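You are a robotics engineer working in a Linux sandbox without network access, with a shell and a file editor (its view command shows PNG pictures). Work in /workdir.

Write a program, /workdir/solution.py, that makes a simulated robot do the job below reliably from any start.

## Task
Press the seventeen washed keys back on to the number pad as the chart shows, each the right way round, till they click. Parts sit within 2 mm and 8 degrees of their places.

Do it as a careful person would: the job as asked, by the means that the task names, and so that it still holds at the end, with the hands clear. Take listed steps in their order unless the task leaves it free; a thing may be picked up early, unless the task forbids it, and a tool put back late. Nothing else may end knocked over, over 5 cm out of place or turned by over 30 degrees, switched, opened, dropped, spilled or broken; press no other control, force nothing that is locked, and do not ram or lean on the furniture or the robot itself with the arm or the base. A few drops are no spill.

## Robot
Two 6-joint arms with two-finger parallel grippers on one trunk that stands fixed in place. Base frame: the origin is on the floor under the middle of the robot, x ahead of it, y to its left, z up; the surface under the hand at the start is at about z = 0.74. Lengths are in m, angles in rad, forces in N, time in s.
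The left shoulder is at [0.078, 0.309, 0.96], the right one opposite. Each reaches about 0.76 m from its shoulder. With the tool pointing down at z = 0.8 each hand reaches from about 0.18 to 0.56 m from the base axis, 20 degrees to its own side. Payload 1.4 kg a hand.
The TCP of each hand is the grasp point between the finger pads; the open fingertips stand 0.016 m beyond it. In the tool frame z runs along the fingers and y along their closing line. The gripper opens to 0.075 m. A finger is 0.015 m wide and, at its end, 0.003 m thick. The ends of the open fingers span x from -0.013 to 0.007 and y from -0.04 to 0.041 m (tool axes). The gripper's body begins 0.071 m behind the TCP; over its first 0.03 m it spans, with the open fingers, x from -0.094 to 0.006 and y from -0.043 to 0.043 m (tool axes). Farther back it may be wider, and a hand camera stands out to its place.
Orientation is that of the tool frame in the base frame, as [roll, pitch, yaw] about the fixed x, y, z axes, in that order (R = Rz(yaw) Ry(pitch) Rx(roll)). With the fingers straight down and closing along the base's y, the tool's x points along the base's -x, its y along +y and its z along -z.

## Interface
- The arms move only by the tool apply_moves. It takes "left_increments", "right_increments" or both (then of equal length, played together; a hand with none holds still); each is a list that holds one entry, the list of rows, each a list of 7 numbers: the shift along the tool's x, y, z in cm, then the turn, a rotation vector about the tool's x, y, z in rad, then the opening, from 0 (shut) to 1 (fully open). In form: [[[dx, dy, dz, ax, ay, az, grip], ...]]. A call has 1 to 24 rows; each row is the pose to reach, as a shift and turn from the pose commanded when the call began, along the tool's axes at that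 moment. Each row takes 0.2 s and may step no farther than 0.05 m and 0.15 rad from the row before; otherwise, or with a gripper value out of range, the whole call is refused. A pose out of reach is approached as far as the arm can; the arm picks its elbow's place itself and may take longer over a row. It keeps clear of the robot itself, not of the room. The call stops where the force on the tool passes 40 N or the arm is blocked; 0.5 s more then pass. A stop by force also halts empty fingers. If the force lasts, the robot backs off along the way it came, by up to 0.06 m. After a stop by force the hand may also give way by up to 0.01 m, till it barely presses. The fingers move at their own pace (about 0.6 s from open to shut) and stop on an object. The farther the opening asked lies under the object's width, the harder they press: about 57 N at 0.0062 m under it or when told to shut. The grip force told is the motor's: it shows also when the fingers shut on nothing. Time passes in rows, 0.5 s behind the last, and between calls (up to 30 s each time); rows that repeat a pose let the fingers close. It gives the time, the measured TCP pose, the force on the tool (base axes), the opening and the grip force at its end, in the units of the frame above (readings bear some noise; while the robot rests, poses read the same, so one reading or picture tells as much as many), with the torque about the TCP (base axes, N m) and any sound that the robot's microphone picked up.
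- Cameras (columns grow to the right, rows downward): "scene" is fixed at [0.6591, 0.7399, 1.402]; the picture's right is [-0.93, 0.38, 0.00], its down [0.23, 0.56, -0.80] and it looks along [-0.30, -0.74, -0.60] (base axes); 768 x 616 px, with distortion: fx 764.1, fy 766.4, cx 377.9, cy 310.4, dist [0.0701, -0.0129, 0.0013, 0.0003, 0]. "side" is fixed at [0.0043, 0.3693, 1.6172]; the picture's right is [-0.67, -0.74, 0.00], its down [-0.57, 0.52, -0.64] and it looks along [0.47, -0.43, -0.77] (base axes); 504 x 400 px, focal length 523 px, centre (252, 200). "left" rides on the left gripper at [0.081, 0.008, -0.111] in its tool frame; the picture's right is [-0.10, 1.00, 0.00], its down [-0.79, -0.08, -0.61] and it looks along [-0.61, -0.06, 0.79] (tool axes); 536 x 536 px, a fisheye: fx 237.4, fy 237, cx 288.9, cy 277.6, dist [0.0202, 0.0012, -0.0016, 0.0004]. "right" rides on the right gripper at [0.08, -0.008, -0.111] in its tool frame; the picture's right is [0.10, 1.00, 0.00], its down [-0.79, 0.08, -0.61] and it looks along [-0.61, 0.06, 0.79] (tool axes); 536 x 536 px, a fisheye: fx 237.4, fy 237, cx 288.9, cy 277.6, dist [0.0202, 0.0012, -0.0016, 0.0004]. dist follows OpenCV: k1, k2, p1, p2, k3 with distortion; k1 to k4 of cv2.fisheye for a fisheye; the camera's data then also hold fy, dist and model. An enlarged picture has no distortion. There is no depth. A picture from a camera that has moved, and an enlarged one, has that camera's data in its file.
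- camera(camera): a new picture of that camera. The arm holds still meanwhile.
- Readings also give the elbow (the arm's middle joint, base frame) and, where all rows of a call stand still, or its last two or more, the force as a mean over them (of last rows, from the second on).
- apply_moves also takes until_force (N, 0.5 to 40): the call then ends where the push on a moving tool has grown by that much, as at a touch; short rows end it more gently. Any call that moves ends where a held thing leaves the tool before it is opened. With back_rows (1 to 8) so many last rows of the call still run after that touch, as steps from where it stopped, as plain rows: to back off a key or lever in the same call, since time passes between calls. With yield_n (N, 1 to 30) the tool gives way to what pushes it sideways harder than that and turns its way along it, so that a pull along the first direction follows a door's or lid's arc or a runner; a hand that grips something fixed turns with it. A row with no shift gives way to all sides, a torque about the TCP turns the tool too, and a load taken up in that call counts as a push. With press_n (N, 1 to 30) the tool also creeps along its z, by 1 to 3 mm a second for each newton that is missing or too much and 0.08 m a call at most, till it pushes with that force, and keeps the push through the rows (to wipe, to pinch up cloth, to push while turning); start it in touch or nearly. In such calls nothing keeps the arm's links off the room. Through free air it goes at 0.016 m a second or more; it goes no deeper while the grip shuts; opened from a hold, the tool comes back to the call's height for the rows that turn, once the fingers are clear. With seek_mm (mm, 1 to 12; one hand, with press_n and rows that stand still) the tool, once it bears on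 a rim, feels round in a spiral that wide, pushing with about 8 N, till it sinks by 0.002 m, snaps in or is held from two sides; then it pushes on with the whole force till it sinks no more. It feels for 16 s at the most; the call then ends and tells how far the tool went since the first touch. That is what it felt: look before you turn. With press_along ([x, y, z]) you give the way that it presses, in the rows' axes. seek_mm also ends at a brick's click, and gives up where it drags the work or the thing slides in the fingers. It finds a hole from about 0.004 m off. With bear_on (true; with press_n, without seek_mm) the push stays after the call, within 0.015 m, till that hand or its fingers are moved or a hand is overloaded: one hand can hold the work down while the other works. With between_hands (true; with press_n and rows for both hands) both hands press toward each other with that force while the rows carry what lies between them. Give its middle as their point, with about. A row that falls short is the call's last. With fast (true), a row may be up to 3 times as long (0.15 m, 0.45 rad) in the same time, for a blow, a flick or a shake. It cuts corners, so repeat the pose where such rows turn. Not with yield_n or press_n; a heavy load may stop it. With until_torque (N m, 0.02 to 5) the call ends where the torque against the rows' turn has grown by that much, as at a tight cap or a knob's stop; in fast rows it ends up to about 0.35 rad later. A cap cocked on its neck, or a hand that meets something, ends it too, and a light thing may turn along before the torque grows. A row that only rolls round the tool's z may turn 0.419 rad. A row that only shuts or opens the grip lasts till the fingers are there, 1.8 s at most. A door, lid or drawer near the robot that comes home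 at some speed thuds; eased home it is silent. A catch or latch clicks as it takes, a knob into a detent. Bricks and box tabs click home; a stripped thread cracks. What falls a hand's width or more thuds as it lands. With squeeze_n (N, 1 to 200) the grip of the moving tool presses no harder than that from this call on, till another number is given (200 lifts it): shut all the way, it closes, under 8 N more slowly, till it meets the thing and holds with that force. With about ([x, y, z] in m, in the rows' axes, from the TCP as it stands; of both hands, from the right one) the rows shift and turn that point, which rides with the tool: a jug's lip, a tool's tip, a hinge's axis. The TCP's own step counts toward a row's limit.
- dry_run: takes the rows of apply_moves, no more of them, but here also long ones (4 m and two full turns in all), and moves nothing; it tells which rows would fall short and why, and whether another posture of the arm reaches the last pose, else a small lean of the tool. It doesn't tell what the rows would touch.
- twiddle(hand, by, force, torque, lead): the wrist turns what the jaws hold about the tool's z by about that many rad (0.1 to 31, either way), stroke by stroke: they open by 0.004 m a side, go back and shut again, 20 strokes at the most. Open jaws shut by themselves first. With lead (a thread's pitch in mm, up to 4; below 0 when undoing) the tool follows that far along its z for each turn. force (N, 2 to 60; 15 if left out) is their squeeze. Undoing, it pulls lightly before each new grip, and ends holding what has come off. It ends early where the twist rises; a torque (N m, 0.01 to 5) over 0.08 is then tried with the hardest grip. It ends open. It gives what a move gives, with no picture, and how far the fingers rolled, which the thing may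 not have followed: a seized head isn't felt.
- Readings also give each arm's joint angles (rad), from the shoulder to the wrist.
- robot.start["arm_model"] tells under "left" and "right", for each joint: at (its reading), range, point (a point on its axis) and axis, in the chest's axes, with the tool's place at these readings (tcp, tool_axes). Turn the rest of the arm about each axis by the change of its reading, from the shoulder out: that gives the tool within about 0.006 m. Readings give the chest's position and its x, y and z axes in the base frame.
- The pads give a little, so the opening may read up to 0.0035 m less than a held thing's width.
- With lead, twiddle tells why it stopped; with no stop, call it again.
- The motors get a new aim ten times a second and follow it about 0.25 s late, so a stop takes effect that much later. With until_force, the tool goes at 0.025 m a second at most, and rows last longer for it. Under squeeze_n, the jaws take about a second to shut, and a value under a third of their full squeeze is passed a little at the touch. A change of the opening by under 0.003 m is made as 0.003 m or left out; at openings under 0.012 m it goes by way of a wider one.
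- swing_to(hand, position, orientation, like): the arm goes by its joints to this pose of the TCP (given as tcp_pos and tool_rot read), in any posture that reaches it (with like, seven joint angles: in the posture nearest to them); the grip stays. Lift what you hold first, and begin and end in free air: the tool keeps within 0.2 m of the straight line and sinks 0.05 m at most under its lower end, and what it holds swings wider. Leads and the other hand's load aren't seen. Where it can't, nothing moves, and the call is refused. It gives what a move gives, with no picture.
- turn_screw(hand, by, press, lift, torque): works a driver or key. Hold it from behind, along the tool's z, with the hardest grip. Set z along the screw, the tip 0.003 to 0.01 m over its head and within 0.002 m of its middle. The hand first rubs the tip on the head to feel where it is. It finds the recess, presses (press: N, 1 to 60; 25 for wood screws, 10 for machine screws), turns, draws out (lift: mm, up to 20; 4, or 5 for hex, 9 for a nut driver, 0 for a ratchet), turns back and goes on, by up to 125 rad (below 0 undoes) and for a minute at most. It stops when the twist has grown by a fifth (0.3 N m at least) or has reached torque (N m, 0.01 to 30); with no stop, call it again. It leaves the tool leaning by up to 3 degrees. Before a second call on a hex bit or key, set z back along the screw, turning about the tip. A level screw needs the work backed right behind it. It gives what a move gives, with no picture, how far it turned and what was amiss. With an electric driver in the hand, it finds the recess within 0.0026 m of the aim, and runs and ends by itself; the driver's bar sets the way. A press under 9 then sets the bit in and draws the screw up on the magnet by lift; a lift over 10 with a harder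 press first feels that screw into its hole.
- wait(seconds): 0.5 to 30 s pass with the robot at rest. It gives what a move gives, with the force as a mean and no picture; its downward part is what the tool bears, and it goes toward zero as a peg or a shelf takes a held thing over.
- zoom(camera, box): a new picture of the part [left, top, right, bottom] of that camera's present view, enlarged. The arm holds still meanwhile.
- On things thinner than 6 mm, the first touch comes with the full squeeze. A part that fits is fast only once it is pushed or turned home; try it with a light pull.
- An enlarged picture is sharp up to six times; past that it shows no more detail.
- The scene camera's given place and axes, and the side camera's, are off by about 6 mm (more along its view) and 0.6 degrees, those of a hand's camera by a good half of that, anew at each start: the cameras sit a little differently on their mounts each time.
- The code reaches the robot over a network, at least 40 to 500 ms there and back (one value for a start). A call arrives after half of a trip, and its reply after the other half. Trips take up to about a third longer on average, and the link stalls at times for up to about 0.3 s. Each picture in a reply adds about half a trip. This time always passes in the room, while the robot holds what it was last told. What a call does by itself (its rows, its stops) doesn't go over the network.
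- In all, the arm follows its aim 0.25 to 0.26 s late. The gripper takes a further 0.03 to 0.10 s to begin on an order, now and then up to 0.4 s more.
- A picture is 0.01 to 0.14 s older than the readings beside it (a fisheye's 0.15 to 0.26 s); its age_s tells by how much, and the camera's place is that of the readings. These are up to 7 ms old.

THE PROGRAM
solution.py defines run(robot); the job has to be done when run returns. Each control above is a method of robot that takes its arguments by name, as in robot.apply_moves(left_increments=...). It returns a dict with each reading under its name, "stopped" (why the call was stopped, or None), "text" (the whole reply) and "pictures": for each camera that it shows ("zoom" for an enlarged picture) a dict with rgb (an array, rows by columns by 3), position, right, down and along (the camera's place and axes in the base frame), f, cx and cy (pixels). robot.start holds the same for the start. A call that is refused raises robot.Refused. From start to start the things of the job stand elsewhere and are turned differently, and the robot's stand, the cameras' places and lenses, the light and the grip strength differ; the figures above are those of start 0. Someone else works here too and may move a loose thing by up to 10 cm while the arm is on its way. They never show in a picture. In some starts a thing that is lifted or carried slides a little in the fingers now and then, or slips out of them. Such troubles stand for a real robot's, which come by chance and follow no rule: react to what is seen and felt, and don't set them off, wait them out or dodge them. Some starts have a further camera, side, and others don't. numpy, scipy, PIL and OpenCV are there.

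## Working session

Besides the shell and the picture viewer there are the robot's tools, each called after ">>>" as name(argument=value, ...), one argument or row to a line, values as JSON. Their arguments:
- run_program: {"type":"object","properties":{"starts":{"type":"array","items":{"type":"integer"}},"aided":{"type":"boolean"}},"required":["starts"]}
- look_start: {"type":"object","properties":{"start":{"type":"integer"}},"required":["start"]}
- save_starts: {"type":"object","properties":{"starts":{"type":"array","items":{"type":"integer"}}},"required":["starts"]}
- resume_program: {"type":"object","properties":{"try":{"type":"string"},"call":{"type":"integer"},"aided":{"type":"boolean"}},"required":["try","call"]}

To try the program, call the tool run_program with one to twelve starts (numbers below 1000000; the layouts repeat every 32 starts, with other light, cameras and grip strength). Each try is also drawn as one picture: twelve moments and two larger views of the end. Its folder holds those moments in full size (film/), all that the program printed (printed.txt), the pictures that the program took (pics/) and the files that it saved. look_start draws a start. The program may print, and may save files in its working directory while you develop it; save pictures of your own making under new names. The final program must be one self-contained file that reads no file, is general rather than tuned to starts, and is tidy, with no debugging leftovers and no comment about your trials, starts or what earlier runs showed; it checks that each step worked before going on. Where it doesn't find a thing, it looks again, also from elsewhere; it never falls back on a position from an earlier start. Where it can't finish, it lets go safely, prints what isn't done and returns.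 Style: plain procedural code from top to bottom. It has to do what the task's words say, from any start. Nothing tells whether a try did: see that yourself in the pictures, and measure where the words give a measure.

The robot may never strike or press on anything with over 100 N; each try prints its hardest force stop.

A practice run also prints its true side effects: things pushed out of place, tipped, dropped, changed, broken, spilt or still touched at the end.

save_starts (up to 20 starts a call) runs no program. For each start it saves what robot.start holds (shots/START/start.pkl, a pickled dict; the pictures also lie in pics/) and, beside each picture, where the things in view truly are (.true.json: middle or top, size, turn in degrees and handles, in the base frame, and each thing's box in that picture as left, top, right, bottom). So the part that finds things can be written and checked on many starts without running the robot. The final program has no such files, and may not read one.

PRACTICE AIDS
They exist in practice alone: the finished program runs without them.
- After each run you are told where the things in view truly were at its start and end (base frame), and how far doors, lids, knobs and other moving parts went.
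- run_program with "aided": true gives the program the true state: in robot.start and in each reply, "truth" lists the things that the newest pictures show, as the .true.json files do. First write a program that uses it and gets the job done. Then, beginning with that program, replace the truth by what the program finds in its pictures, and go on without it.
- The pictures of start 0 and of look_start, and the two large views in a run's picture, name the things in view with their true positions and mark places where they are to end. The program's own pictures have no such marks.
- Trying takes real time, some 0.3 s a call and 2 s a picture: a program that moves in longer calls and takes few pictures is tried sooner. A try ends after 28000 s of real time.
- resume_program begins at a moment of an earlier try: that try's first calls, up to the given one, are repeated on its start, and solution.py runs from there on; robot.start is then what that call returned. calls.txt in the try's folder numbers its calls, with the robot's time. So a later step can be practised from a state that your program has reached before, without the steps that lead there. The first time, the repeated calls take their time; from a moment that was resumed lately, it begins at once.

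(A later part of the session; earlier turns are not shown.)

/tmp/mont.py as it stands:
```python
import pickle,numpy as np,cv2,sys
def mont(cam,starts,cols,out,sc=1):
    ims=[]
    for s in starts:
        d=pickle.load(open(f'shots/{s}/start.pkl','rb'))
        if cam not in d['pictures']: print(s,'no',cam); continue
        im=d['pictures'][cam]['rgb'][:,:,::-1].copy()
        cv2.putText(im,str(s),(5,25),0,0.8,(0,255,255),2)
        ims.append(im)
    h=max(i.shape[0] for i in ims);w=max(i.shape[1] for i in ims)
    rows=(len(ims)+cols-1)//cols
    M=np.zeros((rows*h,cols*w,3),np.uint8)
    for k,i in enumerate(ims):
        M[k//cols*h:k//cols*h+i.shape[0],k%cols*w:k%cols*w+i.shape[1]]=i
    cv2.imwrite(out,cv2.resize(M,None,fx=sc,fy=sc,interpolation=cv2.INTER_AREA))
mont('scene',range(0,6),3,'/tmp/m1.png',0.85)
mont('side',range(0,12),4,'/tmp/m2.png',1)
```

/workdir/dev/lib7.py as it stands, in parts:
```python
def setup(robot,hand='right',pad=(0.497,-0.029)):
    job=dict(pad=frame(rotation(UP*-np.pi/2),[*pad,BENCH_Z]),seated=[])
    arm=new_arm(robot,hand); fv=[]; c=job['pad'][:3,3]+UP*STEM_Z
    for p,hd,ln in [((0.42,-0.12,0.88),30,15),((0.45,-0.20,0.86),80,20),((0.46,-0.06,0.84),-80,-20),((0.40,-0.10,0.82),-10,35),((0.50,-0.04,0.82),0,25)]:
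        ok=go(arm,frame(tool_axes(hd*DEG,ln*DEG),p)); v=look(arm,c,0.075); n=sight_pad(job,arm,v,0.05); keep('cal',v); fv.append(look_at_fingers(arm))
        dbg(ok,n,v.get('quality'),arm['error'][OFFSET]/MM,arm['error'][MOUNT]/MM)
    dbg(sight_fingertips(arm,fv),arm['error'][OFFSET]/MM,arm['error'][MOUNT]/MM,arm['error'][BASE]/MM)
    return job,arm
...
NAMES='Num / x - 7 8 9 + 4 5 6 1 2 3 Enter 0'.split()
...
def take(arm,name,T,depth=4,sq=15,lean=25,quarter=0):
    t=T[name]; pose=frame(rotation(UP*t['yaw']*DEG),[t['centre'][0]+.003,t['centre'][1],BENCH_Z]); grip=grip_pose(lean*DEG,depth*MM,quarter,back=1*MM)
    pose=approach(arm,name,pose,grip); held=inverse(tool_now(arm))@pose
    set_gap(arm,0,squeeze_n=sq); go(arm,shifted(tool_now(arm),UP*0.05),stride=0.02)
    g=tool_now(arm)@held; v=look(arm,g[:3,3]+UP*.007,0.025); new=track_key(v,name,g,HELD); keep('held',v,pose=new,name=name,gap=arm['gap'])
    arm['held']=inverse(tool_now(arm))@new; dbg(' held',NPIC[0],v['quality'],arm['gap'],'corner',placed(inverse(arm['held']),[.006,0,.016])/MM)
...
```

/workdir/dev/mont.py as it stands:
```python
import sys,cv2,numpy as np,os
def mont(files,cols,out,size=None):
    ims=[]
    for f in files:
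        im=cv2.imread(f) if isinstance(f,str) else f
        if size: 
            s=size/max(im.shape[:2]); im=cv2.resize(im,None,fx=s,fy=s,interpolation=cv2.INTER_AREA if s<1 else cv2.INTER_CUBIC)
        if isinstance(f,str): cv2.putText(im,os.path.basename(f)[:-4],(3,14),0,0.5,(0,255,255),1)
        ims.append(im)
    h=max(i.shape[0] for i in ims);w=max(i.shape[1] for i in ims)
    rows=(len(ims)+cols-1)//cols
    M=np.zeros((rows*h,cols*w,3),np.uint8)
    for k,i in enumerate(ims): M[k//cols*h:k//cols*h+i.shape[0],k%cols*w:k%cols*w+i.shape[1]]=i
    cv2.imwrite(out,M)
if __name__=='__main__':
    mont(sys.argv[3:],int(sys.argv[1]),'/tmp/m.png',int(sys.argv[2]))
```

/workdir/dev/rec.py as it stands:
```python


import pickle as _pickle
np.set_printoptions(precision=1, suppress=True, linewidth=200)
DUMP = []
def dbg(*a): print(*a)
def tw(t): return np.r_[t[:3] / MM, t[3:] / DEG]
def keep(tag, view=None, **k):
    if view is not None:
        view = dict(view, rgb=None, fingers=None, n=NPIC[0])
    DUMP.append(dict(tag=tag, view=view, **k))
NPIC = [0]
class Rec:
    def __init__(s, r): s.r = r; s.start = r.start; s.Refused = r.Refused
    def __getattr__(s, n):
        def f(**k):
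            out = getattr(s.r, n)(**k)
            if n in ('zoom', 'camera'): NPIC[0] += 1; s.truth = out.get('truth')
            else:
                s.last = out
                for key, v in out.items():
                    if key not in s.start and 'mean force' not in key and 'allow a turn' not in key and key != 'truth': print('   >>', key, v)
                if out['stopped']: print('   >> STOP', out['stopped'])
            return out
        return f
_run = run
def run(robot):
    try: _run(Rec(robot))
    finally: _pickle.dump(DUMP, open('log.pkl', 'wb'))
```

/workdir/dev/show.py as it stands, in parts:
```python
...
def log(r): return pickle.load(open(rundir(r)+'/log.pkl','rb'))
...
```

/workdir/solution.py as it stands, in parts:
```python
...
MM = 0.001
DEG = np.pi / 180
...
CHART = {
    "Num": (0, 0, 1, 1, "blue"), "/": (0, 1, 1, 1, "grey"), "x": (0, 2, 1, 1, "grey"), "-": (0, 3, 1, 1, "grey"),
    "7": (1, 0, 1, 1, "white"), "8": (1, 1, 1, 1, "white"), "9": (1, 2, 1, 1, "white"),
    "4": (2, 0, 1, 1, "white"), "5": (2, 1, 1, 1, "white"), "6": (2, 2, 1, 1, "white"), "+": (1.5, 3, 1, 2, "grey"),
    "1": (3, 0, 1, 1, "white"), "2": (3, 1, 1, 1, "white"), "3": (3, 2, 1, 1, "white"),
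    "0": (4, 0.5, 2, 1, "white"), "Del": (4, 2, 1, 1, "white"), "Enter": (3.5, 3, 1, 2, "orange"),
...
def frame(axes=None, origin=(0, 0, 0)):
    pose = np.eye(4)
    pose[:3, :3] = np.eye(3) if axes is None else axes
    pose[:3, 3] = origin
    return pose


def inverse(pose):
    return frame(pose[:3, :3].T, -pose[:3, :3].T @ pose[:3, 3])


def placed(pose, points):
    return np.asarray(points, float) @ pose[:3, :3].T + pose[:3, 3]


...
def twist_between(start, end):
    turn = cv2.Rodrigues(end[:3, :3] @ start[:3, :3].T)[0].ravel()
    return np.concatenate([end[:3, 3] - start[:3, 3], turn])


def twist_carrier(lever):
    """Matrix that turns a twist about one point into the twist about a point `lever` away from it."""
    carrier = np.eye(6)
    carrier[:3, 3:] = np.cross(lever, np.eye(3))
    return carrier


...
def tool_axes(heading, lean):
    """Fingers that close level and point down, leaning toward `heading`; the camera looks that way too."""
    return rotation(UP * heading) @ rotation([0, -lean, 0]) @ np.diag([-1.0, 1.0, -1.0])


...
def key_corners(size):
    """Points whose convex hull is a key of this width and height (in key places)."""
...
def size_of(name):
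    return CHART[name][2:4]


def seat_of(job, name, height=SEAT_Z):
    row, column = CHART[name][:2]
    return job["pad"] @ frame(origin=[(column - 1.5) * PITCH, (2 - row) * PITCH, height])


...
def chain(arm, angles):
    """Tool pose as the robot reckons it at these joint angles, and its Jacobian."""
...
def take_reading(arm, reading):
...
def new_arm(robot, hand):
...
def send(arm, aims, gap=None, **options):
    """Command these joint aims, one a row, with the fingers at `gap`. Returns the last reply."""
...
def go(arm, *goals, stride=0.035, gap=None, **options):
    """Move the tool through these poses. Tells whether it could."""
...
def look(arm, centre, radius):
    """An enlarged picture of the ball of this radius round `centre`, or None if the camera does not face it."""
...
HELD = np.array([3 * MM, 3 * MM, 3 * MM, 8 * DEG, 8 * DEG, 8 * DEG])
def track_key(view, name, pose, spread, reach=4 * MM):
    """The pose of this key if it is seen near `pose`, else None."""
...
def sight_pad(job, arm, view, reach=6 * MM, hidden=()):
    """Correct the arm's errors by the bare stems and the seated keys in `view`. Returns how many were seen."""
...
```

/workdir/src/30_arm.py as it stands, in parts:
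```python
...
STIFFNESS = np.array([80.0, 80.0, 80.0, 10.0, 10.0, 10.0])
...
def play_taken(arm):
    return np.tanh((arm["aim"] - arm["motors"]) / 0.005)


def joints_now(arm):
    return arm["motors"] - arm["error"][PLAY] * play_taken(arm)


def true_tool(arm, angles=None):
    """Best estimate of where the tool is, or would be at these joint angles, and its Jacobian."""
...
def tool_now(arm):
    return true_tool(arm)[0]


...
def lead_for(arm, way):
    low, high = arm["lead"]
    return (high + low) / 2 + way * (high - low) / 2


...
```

```bash
cd /workdir && cat > /tmp/a.py <<'E'
import sys; sys.path.insert(0,'dev')
from show import *
np.set_printoptions(precision=2)
L=[e for e in log(15) if e['tag']=='rand']
X=np.array([e['aim']-e['q'] for e in L]); F=np.array([e['r']['right_mean force'] for e in L]); T=np.array([e['r']['right_wrist_torque'] for e in L]); J=L[0]['J']
W=np.linalg.lstsq(np.c_[X,np.ones(len(X))],np.c_[F,T],rcond=None)[0]; print(W.T); R=np.c_[F,T]-np.c_[X,np.ones(len(X))]@W; print(R.std(0))
print(-np.linalg.inv(J.T)*STIFFNESS); print(-np.linalg.pinv(J[:3].T)*STIFFNESS); print(-J.T@W.T[:,:6])
for e,r in zip(L,R): print((e['q']-L[0]['q'])*1000,(e['aim']-e['q'])*1000,r[:3])
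E
python /tmp/a.py
```

```text
[[-18.43 -60.21 128.65   2.4   14.08   3.76  -0.37]
 [-80.38 -25.73  50.8   -0.13  13.75 -10.09  -0.08]
 [-27.78  61.35  54.89 -15.22   6.07   3.48  -0.02]
 [ -2.46  -0.56   0.41   1.42   3.42  -1.18   0.  ]
 [ -2.96   0.56   0.12  -4.22   2.63  -0.51  -0.01]
 [  2.29   0.8    0.68   0.2   -0.04   2.36  -0.01]]
[0.84 0.44 0.22 0.02 0.03 0.02]
[[  83.12 -247.    358.77  -12.36    4.18    9.65]
 [-194.21 -112.1   167.59  -10.7    -9.78  -22.54]
 [  -0.    136.47  155.91  -36.55    0.     -0.  ]
 [  32.84   23.6   -38.84    5.85   10.07    0.06]
 [  14.06  -50.94   95.39  -14.75    4.31    0.02]
 [   6.24    5.63   -9.99    2.22    4.34   10.01]]
[[  68.82 -127.29  137.67   21.01   -2.75   -0.86]
 [-151.88  -47.44   53.69    8.07    8.04   -2.54]
 [  -3.6   221.55   -0.75  -12.33   -0.82    1.16]]
[[ 25.49  -0.03  -0.73   0.21  -3.07   2.04]
 [-14.24  16.05  36.19  -1.23   3.25   1.3 ]
 [-23.16  -6.2   64.1    0.87   7.08   0.81]
 [-11.4  -12.6   36.06   4.05   3.64   0.09]
 [-13.25  -0.93   0.07  -0.25   5.01  -2.06]
 [  6.69   2.09  -1.83  -0.41  -2.13   3.08]]
[0. 0. 0. 0. 0. 0.] [  1.65  -9.29  -4.56 -12.63   7.02   3.4 ] [0.74 0.44 0.2 ]
[ 0.72  0.16  0.01  1.46 -0.42 -2.34] [ 0.58  5.25  5.48  7.95  7.5  -8.82] [-1.2  -0.69 -0.12]
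[ 0.75 -1.42  2.05 -0.55 -0.71 -0.56] [  3.55 -15.43   7.16  -8.26   8.93  -1.99] [0.54 0.41 0.43]
[-1.38 -0.16 -0.36 -0.12 -0.68 -0.68] [-1.01 -4.24 -4.46 -9.93  4.28 -0.17] [-0.35 -0.39  0.04]
[ 0.92 -1.01  2.38  0.22 -0.26 -0.31] [ 0.48 -4.64 12.19 10.29  4.21 -0.49] [0.43 0.1  0.06]
[-0.15 -1.11 -0.32  1.83 -1.71 -1.91] [ 2.42 -4.37 -2.36  2.46  1.82 -4.33] [-0.97 -0.25 -0.23]
[ 0.47  0.48  1.75  1.59 -0.75 -1.3 ] [-0.63 10.06 11.55 -6.03  1.98 -4.76] [0.04 0.04 0.03]
[ 0.88  0.    1.33  1.64 -1.98 -0.21] [ 0.27 -7.12  1.12  6.7  -5.06 -1.03] [-0.6  -0.45 -0.12]
[-2.81  0.42  2.21  1.89 -0.27 -2.3 ] [-2.17  8.3   8.15 -9.17  8.81 -7.97] [-0.19 -0.19 -0.22]
[-2.6  -1.45  4.1   0.01 -2.53 -2.36] [  0.65 -11.66  -0.48   6.08  -4.43  -8.02] [0.67 0.57 0.28]
[-2.56 -1.57  2.48  0.16 -2.21 -0.59] [  1.43 -10.01  -6.05   0.74  -3.12   0.14] [1.17 0.61 0.15]
[-3.07  0.12  2.51  0.26 -0.85 -0.23] [ -0.53  12.1   -0.59 -10.75   3.45   3.86] [0.88 0.34 0.24]
[-1.99  0.72  2.34  1.9  -0.69 -0.51] [ 1.28 11.9   2.28 -4.72  3.08  5.23] [-0.34 -0.11 -0.03]
[ 2.17 -0.18  5.29 -0.4  -0.69 -0.43] [ 3.23 -3.03  4.49 -0.69  0.9   1.8 ] [1.03 0.28 0.4 ]
[-1.1   0.4   5.95 -0.02 -1.88 -0.86] [ 0.09  5.18  2.89  9.36 -7.86  1.32] [0.9  0.45 0.21]
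[ 0.03  1.79  3.33  1.14  0.16 -0.37] [ 5.11 11.25 -8.42  6.56 10.89  4.47] [0.04 0.13 0.07]
[-3.67  2.16  5.68  1.13 -1.34 -1.88] [-0.54 11.04  6.74  5.58  0.37 -5.61] [0.38 0.43 0.02]
[ 0.02  2.94  3.4   1.72 -1.75 -0.25] [ 3.62  8.68 -3.46 -1.82 -0.12  3.94] [-1.26 -0.59 -0.26]
[-4.72  2.68  4.38  0.04 -0.62 -2.08] [ -0.78   2.81   2.53 -12.39   5.39  -8.88] [0.21 0.22 0.09]
[-1.29  2.39  5.82 -0.59 -0.67 -1.8 ] [  4.39  -3.91   7.38 -10.86   8.37  -8.34] [0.81 0.36 0.17]
[-1.92  1.65  8.77 -1.54 -1.3  -2.04] [ 0.06 -5.81  5.17  2.   -4.98 -5.3 ] [2.05 1.06 0.44]
[ 0.05  0.91  5.87 -0.46 -1.98 -2.25] [  4.62 -11.61  -8.76  -5.65   3.55  -0.09] [ 0.27  0.04 -0.25]
[ 0.14  0.96  4.16 -0.12 -0.25 -2.31] [ 3.59 -0.95 -3.77 -3.    7.39  1.13] [-0.49 -0.43 -0.36]
[ 0.19  0.2   5.26 -0.55 -0.44 -3.24] [ 5.33 -6.3   0.41  1.78  8.3  -5.64] [1.17 0.66 0.26]
[-1.84  1.77  3.59 -0.33 -1.24 -0.41] [ 0.73  9.42 -8.11  7.05 -1.29  2.48] [0.65 0.22 0.15]
[-3.83  0.24  3.44 -0.34 -1.35 -1.96] [-2.04 -6.49 -7.25  2.97 -4.57  2.  ] [0.59 0.43 0.16]
[ 2.03 -0.46  3.13 -0.74 -1.28 -1.71] [  3.31 -13.41   8.78 -10.86  -2.07  -2.62] [-0.75 -0.39 -0.15]
[-1.37  1.98  2.35  0.   -2.51 -2.17] [ 1.24 11.34  7.78 -5.62 -3.5   4.78] [-0.93 -0.25 -0.16]
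[ 1.77  2.03  0.13  1.86 -1.3  -2.15] [ 2.82 -3.62  1.38  8.99 -3.62 -6.13] [-1.54 -1.07 -0.37]
[ 0.54  2.04  1.91  1.7  -0.28 -2.06] [ 4.03  6.02  6.07  8.28 10.    2.83] [0.33 0.2  0.15]
[ 1.52  1.91 -0.47  1.81 -0.92 -3.29] [  2.82 -11.93  -2.08   1.25   5.57  -5.24] [-1.55 -0.66 -0.12]
[-0.72  2.15  1.58  1.33 -1.75 -1.72] [-0.52  9.05  4.26 -0.48 -6.08 -1.07] [0.45 0.21 0.04]
[ 0.31  0.37  3.48 -0.3  -3.38 -1.39] [ -0.01 -15.46  10.78   0.99  -8.96   2.55] [ 0.13  0.03 -0.04]
[ 1.8   1.47  0.76  0.89 -1.32 -3.23] [ 3.95 -0.52  0.25 -9.41  4.97 -4.86] [-0.59 -0.31 -0.18]
[ 0.88  1.56  3.08 -0.35 -1.7  -1.99] [  0.07  -0.22  10.79 -10.94   1.2    2.69] [-0.1  -0.19  0.05]
[-1.37  1.13  0.42  1.31 -3.25 -2.26] [-2.5  -6.64 -4.54  3.08 -7.14 -2.62] [-0.76 -0.55 -0.07]
[ 2.28  0.37  3.36  1.31 -0.56 -3.75] [ 2.21 -3.19  9.52  4.04 10.03 -5.42] [ 0.75  0.23 -0.07]
[-2.91 -0.43  3.41  1.57 -2.1  -3.78] [ -2.2  -15.25   8.59   0.62   1.52  -4.81] [-0.93 -0.36 -0.32]
[ 0.27  0.11  1.75  1.76 -1.45 -2.38] [ 1.82 -7.87  7.08 -3.73  1.13  3.8 ] [-1.2  -0.46 -0.41]
[-3.16  0.64  0.22  2.25 -1.53 -2.12] [-1.72 -0.05 -1.66  4.12  0.76  6.73] [-0.46 -0.14 -0.14]
```

```bash
cd /workdir && cat > dev/e9.py <<'E'
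def run(robot):
    arm=new_arm(robot,'right')
    def rec(tag):
        q0=arm['motors']; r=robot.wait(seconds=3); take_reading(arm,r)
        DUMP.append(dict(tag=tag,view=None,aim=arm['aim'],q0=q0,q=arm['motors'],J=chain(arm,arm['motors'])[1],r={k:v for k,v in r.items() if k not in('pictures',)}))
    go(arm,frame(tool_axes(0,25*DEG),(0.44,-0.15,0.85)),gap=0.015); base=arm['aim'].copy(); A=np.array([6,16,10,12,12,8])*MM
    R=np.random.default_rng(0).uniform(-1,1,(30,6))*A
    for i in range(16): send(arm,[base+R[i%2]]); rec('ab')
    for r in R[:24]: send(arm,[base+r]); rec('plain')
    for r in R[:24]: send(arm,[base+r+(i%2)*np.array([1e-4,0,0,0,0,0]) for i in range(7)]); rec('settle')
    for r in R[:24]: send(arm,[base+r],until_force=30); rec('until')
    for r in R[:24]: send(arm,[base+r],fast=True); rec('fast')
    for r in R[:24]: send(arm,[base+r],yield_n=30); rec('yield')
E
cat src/*.py dev/e9.py dev/rec.py > solution.py
```

```text
(no output)
```

>>> run_program(
  starts=[0],
)

```text
start 0: the program ran to its end; ended at 645 s after 273 calls; force stops 0; side effects: none; picture: runs/016_start0/film.png
truly, at the start (base frame, m): blue key middle [0.481, -0.258, 0.747], turned -112.0 degrees; grey key middle [0.385, 0.198, 0.747], turned -81.0 degrees; grey key middle [0.489, 0.206, 0.747], turned -91.0 degrees; grey key middle [0.545, 0.21, 0.747], turned -62.0 degrees; white key middle [0.314, -0.128, 0.747], turned -107.0 degrees; white key middle [0.602, 0.057, 0.747], turned -128.0 degrees; white key middle [0.609, -0.242, 0.747], turned -104.0 degrees; grey key middle [0.382, 0.242, 0.747], turned -94.0 degrees; white key middle [0.662, -0.21, 0.747], turned -150.0 degrees; white key middle [0.549, 0.263, 0.747], turned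 -65.0 degrees; white key middle [0.46, 0.084, 0.747], turned -74.0 degrees; white key middle [0.479, -0.393, 0.747], turned -82.0 degrees; white key middle [0.456, -0.176, 0.747], turned -98.0 degrees; white key middle [0.386, -0.05, 0.747], turned -38.0 degrees; orange key middle [0.386, -0.236, 0.747], turned -95.0 degrees; white key middle [0.377, -0.285, 0.747], turned -14.0 degrees
truly, at the end (base frame, m): blue key middle [0.481, -0.258, 0.747], turned -112.0 degrees; grey key middle [0.385, 0.198, 0.747], turned -81.0 degrees; grey key middle [0.489, 0.206, 0.747], turned -91.0 degrees; grey key middle [0.545, 0.21, 0.747], turned -62.0 degrees; white key middle [0.314, -0.128, 0.747], turned -107.0 degrees; white key middle [0.602, 0.057, 0.747], turned -128.0 degrees; white key middle [0.609, -0.242, 0.747], turned -104.0 degrees; grey key middle [0.382, 0.242, 0.747], turned -94.0 degrees; white key middle [0.662, -0.21, 0.747], turned -150.0 degrees; white key middle [0.549, 0.263, 0.747], turned -65.0 degrees; white key middle [0.46, 0.084, 0.747], turned -74.0 degrees; white key middle [0.479, -0.393, 0.747], turned -82.0 degrees; white key middle [0.456, -0.176, 0.747], turned -98.0 degrees; white key middle [0.386, -0.05, 0.747], turned -38.0 degrees; orange key middle [0.386, -0.236, 0.747], turned -95.0 degrees; white key middle [0.377, -0.285, 0.747], turned -14.0 degrees
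```

```bash
cd /workdir && cat > /tmp/a.py <<'E'
import sys; sys.path.insert(0,'dev')
from show import *
np.set_printoptions(precision=2)
LL=log(16)
for e in LL[:16]: print((e['aim']-e['q'])*1000,e['r']['right_mean force'])
for tag in 'plain settle until fast yield'.split():
    L=[e for e in LL if e['tag']==tag]
    X=np.array([e['aim']-e['q'] for e in L]); F=np.array([e['r']['right_mean force'] for e in L]); J=L[0]['J']
    W=np.linalg.lstsq(np.c_[X,np.ones(len(X))],F,rcond=None)[0];  R=F-np.c_[X,np.ones(len(X))]@W; print(tag,R.std(0),(L[-1]['q']-L[0]['q'])*1000); print(W.T); print(R[:,0])
E
python /tmp/a.py
```

```text
[  0.42 -16.12  -9.71 -12.09  10.23   2.29] [-1.18, -0.83, -1.36]
[  1.55  -2.     0.98   9.49  10.64 -11.11] [-0.76, -0.38, -0.26]
[  0.47 -14.22 -10.07 -10.92  10.34   1.62] [1.26, 0.31, -1.11]
[  0.48  -0.16   0.77   9.54  10.59 -10.57] [0.54, 0.09, -0.04]
[  1.1  -14.88  -6.79 -12.71   9.61   1.94] [-1.74, -0.9, -1.42]
[  0.76  -0.04   1.69   9.17   9.47 -11.35] [0.55, 0.37, 0.35]
[ -0.21 -14.63  -6.12 -12.12   8.97   1.47] [-1.4, -1.04, -1.43]
[ -1.16  -0.05   3.23   9.07   9.1  -11.17] [1.17, 0.3, 0.38]
[ -0.91 -14.93  -4.6  -11.99   8.88   2.18] [-1.11, -0.7, -1.39]
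[  0.29   0.26   3.84   9.63   8.79 -11.34] [1.68, 0.73, 0.34]
[  1.14 -13.98  -4.71 -11.71   8.97   2.77] [-0.6, -0.32, -1.33]
[  1.     0.99   3.87   9.45   8.71 -10.93] [1.92, 0.9, 0.47]
[  1.12 -13.52  -4.7  -11.47   8.08   2.35] [-0.29, -0.2, -1.14]
[  1.17   1.57   3.78   9.78   8.32 -10.74] [1.99, 1.03, 0.34]
[  0.01 -12.84  -5.91 -10.95   8.2    1.88] [0.4, -0.08, -1.13]
[  0.95   1.44   3.99   9.89   8.34 -10.85] [0.94, 0.79, 0.08]
plain [0.82 0.39 0.22] [ 0.68 -0.46  4.53  0.7  -1.02 -2.12]
[[ 28.09 -72.52 136.21   2.48  -0.68 -36.58  -0.59]
 [-23.55 -21.93  48.9   -3.01  -9.41 -49.87  -0.31]
 [ 22.66  67.47  57.06  -9.41  -5.71 -17.07  -0.08]]
[ 0.1  -0.32  0.32 -0.99 -0.21  0.11 -0.61 -1.98 -0.6  -1.23  1.29 -0.02  0.12  0.2   0.44  0.03  1.34 -0.57  0.32 -0.17  1.66  0.71 -0.75  0.82]
settle [0.77 0.38 0.18] [ 0.16 -1.04  3.17 -0.1   0.   -2.11]
[[  2.06 -69.88 143.08  29.01 -22.8  -27.54  -0.14]
 [-68.38 -22.44  57.76  13.23  -7.29 -36.27  -0.11]
 [-19.13  55.33  55.7   -0.24   6.72  -2.6    0.04]]
[-0.15  0.09 -0.19  1.05 -0.56 -1.    0.12  0.52 -1.32 -1.09  0.34  0.18 -0.73  0.37  0.72  1.15 -0.09 -1.46  0.84  0.59  1.23 -0.73 -0.55  0.67]
until [0.62 0.35 0.22] [ 1.89  1.19 -0.16  0.58  0.88 -2.35]
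[[ 54.82 -61.03 128.61 -56.71 -56.62 -60.69  -0.32]
 [-42.53 -18.16  61.84 -40.47 -35.08 -66.46  -0.19]
 [ 56.4   68.24  60.21 -25.28 -17.91 -18.68  -0.04]]
[ 0.67 -0.3   0.25  0.26  0.31  0.2   0.72 -0.91 -0.84  0.11  0.79 -0.14 -1.33  0.66 -0.11  0.34  1.25  0.15  0.34  0.08 -0.75 -0.76 -0.45 -0.53]
fast [0.72 0.34 0.21] [ 0.49 -0.68  3.51 -0.62  0.21 -1.54]
[[ 21.96 -75.76 111.9   10.    20.23 -18.93  -0.29]
 [-25.42 -30.18  49.75   0.12   6.19 -27.49  -0.16]
 [ 23.47  64.28  59.59 -12.18   7.36  -6.44   0.03]]
[-0.66 -0.67 -0.39  0.85  0.34 -1.59 -0.04 -1.7  -0.63  0.74  0.66  0.3  -0.02  0.56  0.65  0.53  0.13 -0.71  0.38 -0.17  0.1   0.18 -0.2   1.37]
yield [0.67 0.39 0.18] [-0.04 -1.17  3.25 -0.64 -0.49 -1.42]
[[ 32.54 -76.13 163.17  20.77  26.41  16.51   0.17]
 [-49.64 -29.76  65.94   8.62   7.13 -19.45  -0.05]
 [  0.82  63.45  59.31  -4.85  10.01   3.16   0.05]]
[-0.32 -0.45 -0.33  1.33  0.28 -1.76  0.96  0.05 -0.78  0.24  0.78  0.22 -1.05  0.04  0.35  0.5   0.53 -0.78  0.25  0.28 -0.56 -0.15 -0.25  0.62]
```

```bash
cd /workdir
sed -i 's#arm\["motors"\]) / 0.005)#arm["motors"]) / 0.003)#' src/30_arm.py
cat > dev/e10.py <<'E'
def rel(job,arm,name): return tw(twist_between(np.eye(4),inverse(seat_of(job,name,0))@tool_now(arm)@arm['held']))
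def fine(arm,target,js=(1,3,4)):
    tool,J=true_tool(arm); key=tool@arm['held']; Jk=(twist_carrier(key[:3,3]-tool[:3,3])@J)[:3]
    dq=np.zeros(6); dq[list(js)]=np.linalg.solve(Jk[:,list(js)],target-key[:3,3]); dq[np.abs(dq)*np.linalg.norm(Jk,axis=0)<0.2*MM]=0
    q=joints_now(arm); way=np.sign(dq); aim=q+dq+lead_for(arm,way)
    send(arm,[aim+way*0.005*(np.abs(dq)<0.006),aim,aim,q+dq+lead_for(arm,0.35)])
    got=joints_now(arm)-q; arm['lead']+=0.4*np.clip(dq-got,-.005,.005)*np.array([way<0,way>0]); DUMP.append(dict(tag='fine',view=None,dq=dq,got=got,lead=aim-q-dq))
def quiet(job,arm,name):
    g=tool_now(arm)@arm['held']; v=look(arm,g[:3,3],0.04); n=sight_pad(job,arm,v,hidden=[placed(g,key_corners(size_of(name)))])
    g=tool_now(arm)@arm['held']; new=track_key(v,name,g,HELD); keep('held',v,pose=new,name=name,gap=arm['gap'])
    if new is not None: arm['held']=inverse(tool_now(arm))@new
    return n
def run(robot):
    job,arm=setup(robot); T=dict(zip(NAMES,robot.start['truth'])); name='2'; take(arm,name,T,sq=25,lean=35); rng=np.random.default_rng(1); np.set_printoptions(precision=2)
    CHART['2']=(2,2)+CHART['2'][2:]; CHART['6']=(3,1)+CHART['6'][2:]
    def at(h): return seat_of(job,name,h*MM)@inverse(arm['held'])
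    go(arm,at(50),at(42)); quiet(job,arm,name); go(arm,at(33),stride=0.003); quiet(job,arm,name); dbg(arm['motors'])
    for trial in range(30):
        off=rng.uniform(-1,1,2)*(1.3 if trial%2 else 0.6); S=seat_of(job,name,0)
        if np.abs(rel(job,arm,name)[3:]).max()>2: go(arm,at(38),at(33),stride=0.003)
        for k in range(6):
            r=rel(job,arm,name)
            if k and np.abs(r[:2]-off-[-.2,.35]).max()<0.4 and abs(r[2]-31)<0.7: break
            fine(arm,placed(S,np.r_[off+[-.2,.35],31]*MM))
        n=quiet(job,arm,name); a=rel(job,arm,name)
        q=joints_now(arm); aim=arm['aim'].copy(); a1=aim.copy(); a1[1]=q[1]+arm['lead'][1,1]; a2=a1.copy(); a2[1]+=0.018
        r=send(arm,list(np.linspace(a1,a2,5))+[a2]*3); quiet(job,arm,name); b=rel(job,arm,name)
        dbg(trial,NPIC[0],n,a,b,r.get('right_mean force'))
        a1=aim.copy(); a1[1]=q[1]+arm['lead'][0,1]-0.006; send(arm,[aim,a1,a1,a1,aim]); quiet(job,arm,name)
        if rel(job,arm,name)[2]<30: dbg('stuck',rel(job,arm,name)); go(arm,at(40),stride=0.003); quiet(job,arm,name); go(arm,at(33),stride=0.003)
E
cat src/*.py dev/lib7.py dev/e10.py dev/rec.py > solution.py
```

```text
(no output)
```

>>> run_program(
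  starts=[0],
  aided=true,
)

```text
start 0: the program ran to its end; ended at 430 s after 342 calls; force stops 0; side effects: none; picture: runs/017_start0/film.png
truly, at the start (base frame, m): blue key middle [0.481, -0.258, 0.747], turned -112.0 degrees; grey key middle [0.385, 0.198, 0.747], turned -81.0 degrees; grey key middle [0.489, 0.206, 0.747], turned -91.0 degrees; grey key middle [0.545, 0.21, 0.747], turned -62.0 degrees; white key middle [0.314, -0.128, 0.747], turned -107.0 degrees; white key middle [0.602, 0.057, 0.747], turned -128.0 degrees; white key middle [0.609, -0.242, 0.747], turned -104.0 degrees; grey key middle [0.382, 0.242, 0.747], turned -94.0 degrees; white key middle [0.662, -0.21, 0.747], turned -150.0 degrees; white key middle [0.549, 0.263, 0.747], turned -65.0 degrees; white key middle [0.46, 0.084, 0.747], turned -74.0 degrees; white key middle [0.479, -0.393, 0.747], turned -82.0 degrees; white key middle [0.456, -0.176, 0.747], turned -98.0 degrees; white key middle [0.386, -0.05, 0.747], turned -38.0 degrees; orange key middle [0.386, -0.236, 0.747], turned -95.0 degrees; white key middle [0.377, -0.285, 0.747], turned -14.0 degrees
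truly, at the end (base frame, m): blue key middle [0.481, -0.258, 0.747], turned -112.0 degrees; grey key middle [0.385, 0.198, 0.747], turned -81.0 degrees; grey key middle [0.489, 0.206, 0.747], turned -91.0 degrees; grey key middle [0.545, 0.21, 0.747], turned -62.0 degrees; white key middle [0.314, -0.128, 0.747], turned -107.0 degrees; white key middle [0.602, 0.057, 0.747], turned -128.0 degrees; white key middle [0.609, -0.242, 0.747], turned -104.0 degrees; grey key middle [0.382, 0.242, 0.747], turned -94.0 degrees; white key middle [0.662, -0.21, 0.747], turned -150.0 degrees; white key middle [0.549, 0.263, 0.747], turned -65.0 degrees; white key middle [0.46, 0.084, 0.747], turned -74.0 degrees; white key middle [0.479, -0.393, 0.747], turned -82.0 degrees; white key middle [0.581, 0.222, 0.748], turned -141.0 degrees; white key middle [0.386, -0.05, 0.747], turned -38.0 degrees; orange key middle [0.386, -0.236, 0.747], turned -95.0 degrees; white key middle [0.377, -0.285, 0.747], turned -14.0 degrees
 -0.29  0.04] [-0.05  0.18 27.29  1.17 -1.31  0.23] [-2.82, -3.04, 3.5]
10 51 10 [ 0.54  0.71 30.4   0.63  0.3   0.03] [ 0.24  0.55 27.06  0.1   0.23 -0.03] [-2.98, -2.08, 3.81]
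11 54 10 [-0.95  3.93 35.27  1.09  0.36 -0.09] [ 0.49 -0.47 28.31 -0.24 -0.38  0.56] [-1.07, -0.87, 1.83]
12 57 10 [ 0.32  1.95 30.1   0.72  0.06 -0.24] [ 0.3   0.81 27.11 -0.05 -0.25  0.05] [-1.03, 0.12, 3.13]
13 60 10 [ 0.15 -0.54 30.89  0.38  0.01  0.08] [ 0.1   0.92 27.58  4.78  0.03  0.31] [-1.99, -2.06, 3.13]
14 63 10 [ 0.2   0.61 30.98  0.41  0.44 -0.11] [ 0.23  0.54 27.    0.34  0.14 -0.26] [-1.2, -1.47, 2.34]
15 66 10 [ 0.31 -0.85 30.74  0.2   0.19 -0.04] [-0.05  0.91 27.63  5.9   0.31  0.17] [-3.68, -3.23, 3.21]
16 69 10 [ 0.53  0.54 30.56  0.24  0.36  0.28] [ 0.31  0.7  27.48  0.67  0.3   0.2 ] [-0.08, 0.18, 2.34]
stuck [ 0.15  0.81 27.54  0.71  0.29  0.18]
17 73 9 [ 1.45  2.14 32.96  0.44 -0.59 -0.51] [ 2.12  0.7  29.22  0.21 -0.74 -0.49] [-2.95, -2.32, 3.26]
18 76 11 [-0.36  0.46 31.87  0.23 -0.25 -0.2 ] [ 0.02  0.13 28.14  0.47 -0.43 -0.26] [-1.01, -1.28, 1.86]
   >> stopped in row 5 (right hand) the held thing left the tool; the commanded pose is now the measured one
   >> STOP stopped in row 5 (right hand): the held thing left the tool; the commanded pose is now the measured one
19 79 12 [ 0.16 -1.27 30.4   0.23 -0.34 -0.19] [ 1.14 -3.07 25.28 -0.25 -0.74 -0.17] [-1.61, -1.44, 2.02]
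20 82 11 [-0.07  0.88 31.38  0.82 -0.52 -0.29] [ 1.43 -1.61 24.12  0.09 -1.   -0.27] [-2.25, -2.15, 1.51]
21 85 12 [ 0.02  0.03 32.5   0.79 -0.64 -0.24] [ 1.16 -2.03 26.76  0.22 -1.07 -0.23] [-0.92, -0.89, 1.72]
22 88 11 [ 0.16  0.74 33.5   1.12 -0.81 -0.33] [ 1.56 -1.65 26.41  0.52 -1.27 -0.27] [-1.16, -1.24, 2.01]
23 91 11 [ 0.75 -1.38 28.24  0.64 -1.09 -0.22] [ 2.28 -3.94 21.07 -0.09 -1.63 -0.2 ] [-2.0, -1.95, 1.63]
24 94 12 [-0.3   0.66 30.49  1.17 -0.99 -0.26] [ 1.25 -1.9  23.1   0.42 -1.49 -0.25] [-3.1, -2.46, 1.64]
25 97 11 [ 0.12  0.83 31.51  1.25 -1.19 -0.31] [ 2.4  -2.82 20.78  0.21 -1.93 -0.28] [-3.69, -2.82, 1.3]
26 100 12 [-0.46  0.48 29.57  1.16 -1.21 -0.24] [ 1.03 -1.89 22.63  0.49 -1.66 -0.22] [-1.78, -1.69, 1.44]
stuck [-0.2  -0.15 26.94  0.95 -1.34 -0.22]
27 104 12 [-0.69 -0.65 31.06 -0.39 -0.07  0.21] [ 0.83 -3.21 23.72 -1.14 -0.57  0.21] [-1.85, -1.16, 1.57]
28 107 11 [ 0.22  0.47 31.1  -0.05 -0.46  0.09] [ 2.25 -2.84 21.37 -1.05 -1.1   0.11] [-3.02, -2.38, 1.2]
29 110 11 [ 0.65  0.78 32.53  0.14 -0.67  0.04] [ 3.14 -3.42 20.48 -1.07 -1.44  0.08] [-1.71, -1.07, 1.46]
```

```bash
cd /workdir && sed -n 11,32p runs/017_start0/printed.txt
```

```text
2 15 (0.96, 0.47) moved [-0.5  0.1 -0.6  0.1  0.7  0. ] z 739.7 miss [-1.4 -0.  -0.3 -0.3 -0.3  0.2]
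 held 16 (0.8, 0.31) 0.0141 corner [-0.1 -1.6  9. ]
[0.62 0.78 1.54 0.33 1.95 0.47]
0 20 10 [ 0.39  0.64 29.06  0.23  0.05 -0.74] [ 0.27  0.27 27.34  0.32 -0.03 -0.64] [-3.21, -2.7, 4.17]
stuck [-0.03  1.16 28.99  0.28  0.   -0.83]
1 24 10 [ 1.3   1.34 29.41  0.35 -0.69 -0.38] [ 0.2   0.46 27.22  0.41 -0.46 -0.13] [-1.81, -1.37, 4.82]
2 27 10 [-0.19  1.42 30.83  0.43 -0.36 -0.28] [ 0.28  0.08 27.37  0.33 -0.41 -0.07] [-1.37, -0.93, 3.18]
3 30 10 [ 0.37  2.05 32.8   1.8   0.29 -0.03] [ 0.35  0.07 28.14  1.68  0.23  0.24] [-1.51, -0.62, 2.33]
4 33 10 [ 0.36  0.25 30.63 -0.16 -0.09 -0.12] [ 0.29  0.2  27.09 -0.53 -0.52  0.11] [-1.71, -1.18, 3.94]
5 36 10 [ 0.05  0.89 30.05  0.12 -0.14 -0.02] [ 0.33  0.21 27.23 -0.33 -0.84  0.22] [-1.19, -0.95, 3.87]
6 39 10 [-0.07  1.09 30.85  0.19 -0.24 -0.07] [ 0.28  0.06 27.18 -0.45 -0.92  0.24] [-1.96, -2.04, 4.19]
7 42 10 [ 0.59 -0.82 29.76  0.45 -0.48  0.16] [ 0.2  -0.01 27.24 -0.01 -0.96  0.24] [-1.53, -1.57, 4.03]
8 45 11 [-0.81 -0.16 30.74  0.3  -0.15  0.05] [-0.04 -0.06 27.28  0.34 -1.06  0.39] [-2.83, -3.04, 4.03]
9 48 11 [-0.73 -0.36 29.32  1.1  -0.29  0.04] [-0.05  0.18 27.29  1.17 -1.31  0.23] [-2.82, -3.04, 3.5]
10 51 10 [ 0.54  0.71 30.4   0.63  0.3   0.03] [ 0.24  0.55 27.06  0.1   0.23 -0.03] [-2.98, -2.08, 3.81]
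11 54 10 [-0.95  3.93 35.27  1.09  0.36 -0.09] [ 0.49 -0.47 28.31 -0.24 -0.38  0.56] [-1.07, -0.87, 1.83]
12 57 10 [ 0.32  1.95 30.1   0.72  0.06 -0.24] [ 0.3   0.81 27.11 -0.05 -0.25  0.05] [-1.03, 0.12, 3.13]
13 60 10 [ 0.15 -0.54 30.89  0.38  0.01  0.08] [ 0.1   0.92 27.58  4.78  0.03  0.31] [-1.99, -2.06, 3.13]
14 63 10 [ 0.2   0.61 30.98  0.41  0.44 -0.11] [ 0.23  0.54 27.    0.34  0.14 -0.26] [-1.2, -1.47, 2.34]
15 66 10 [ 0.31 -0.85 30.74  0.2   0.19 -0.04] [-0.05  0.91 27.63  5.9   0.31  0.17] [-3.68, -3.23, 3.21]
16 69 10 [ 0.53  0.54 30.56  0.24  0.36  0.28] [ 0.31  0.7  27.48  0.67  0.3   0.2 ] [-0.08, 0.18, 2.34]
stuck [ 0.15  0.81 27.54  0.71  0.29  0.18]
```

```bash
cd /workdir && cat > /tmp/a.py <<'E'
import sys; sys.path.insert(0,'dev')
from show import *
np.set_printoptions(precision=2)
L=log(17); H=[e for e in L if e['tag']=='held']; h0=inverse(H[0]['view']['camera'])@H[0]['pose']
for e in H[:66]:
    if e['view']['n']%3==0 or e['view']['n']>68: print(e['view']['n'],e['gap'],None if e['pose'] is None else tw(twist_between(np.eye(4),inverse(h0)@inverse(e['view']['camera'])@e['pose'])),e['view']['quality'])
E
python /tmp/a.py; python dev/show.py 17 4 400 75 76 77 78 79 63 73 45
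```

```text
18 0.0141 [-0.17  2.33 -0.89  0.32  0.03 -0.91] (0.8, 0.41)
21 0.0141 [-0.22  2.68 -1.1   0.34  0.17 -0.94] (0.8, 0.33)
24 0.0141 [-0.21  2.29 -0.98  0.47  0.27 -0.82] (0.81, 0.49)
27 0.0141 [-0.2   2.19 -0.98  0.4   0.3  -0.74] (0.81, 0.53)
30 0.0138 [-0.33  2.4  -1.08  1.68  1.18 -0.33] (0.82, 0.55)
33 0.0138 [-0.3   2.53 -1.28  1.1   0.68 -0.17] (0.79, 0.52)
36 0.0138 [-0.25  2.37 -1.22  1.13  0.48 -0.02] (0.79, 0.53)
39 0.0138 [-0.26  2.39 -1.29  0.99  0.51  0.  ] (0.79, 0.55)
42 0.0138 [-0.27  2.51 -1.33  1.45  0.46  0.  ] (0.8, 0.56)
45 0.0138 [-0.24  2.47 -1.3   1.81  0.34  0.11] (0.8, 0.55)
48 0.0138 [-0.21  2.84 -1.43  2.69  0.03 -0.1 ] (0.81, 0.59)
51 0.0138 [-0.29  3.17 -1.54  2.97  0.55 -0.49] (0.84, 0.51)
54 0.0138 [-0.16  1.95 -1.19  2.35  0.09  0.21] (0.81, 0.47)
57 0.0138 [-0.26  2.95 -1.62  2.4   0.28 -0.27] (0.81, 0.51)
60 0.0135 [-0.34  4.17 -1.71  7.48  0.55 -0.17] (0.84, 0.57)
63 0.0135 [-0.33  4.18 -1.7   7.8   0.65 -0.26] (0.85, 0.53)
66 0.0135 [-0.38  5.19 -1.51 13.58  0.8   0.1 ] (0.84, 0.45)
69 0.0135 [-0.36  5.5  -1.69 13.77  0.72  0.18] (0.84, 0.6)
70 0.0135 [-0.35  5.57 -1.71 13.83  0.71  0.17] (0.84, 0.61)
71 0.0135 [-0.31  4.86 -1.5  13.5   0.66  0.45] (0.84, 0.63)
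72 0.0135 [-0.34  5.26 -1.69 13.55  0.64  0.26] (0.84, 0.52)
73 0.0135 [-0.33  5.07 -1.58 13.73  0.72  0.27] (0.84, 0.59)
74 0.0135 [-0.32  5.08 -1.54 13.96  0.72  0.4 ] (0.84, 0.53)
75 0.0132 [-0.33  5.2  -1.68 13.67  0.64  0.33] (0.84, 0.52)
76 0.0132 [-0.34  5.45 -1.69 14.19  0.67  0.27] (0.84, 0.58)
77 0.0 None (0.36, 0.17)
78 0.0 None (0.33, 0.22)
79 0.0 None (0.52, 0.03)
80 0.0 None (0.39, 0.32)
81 0.0 None (0.37, 0.17)
```

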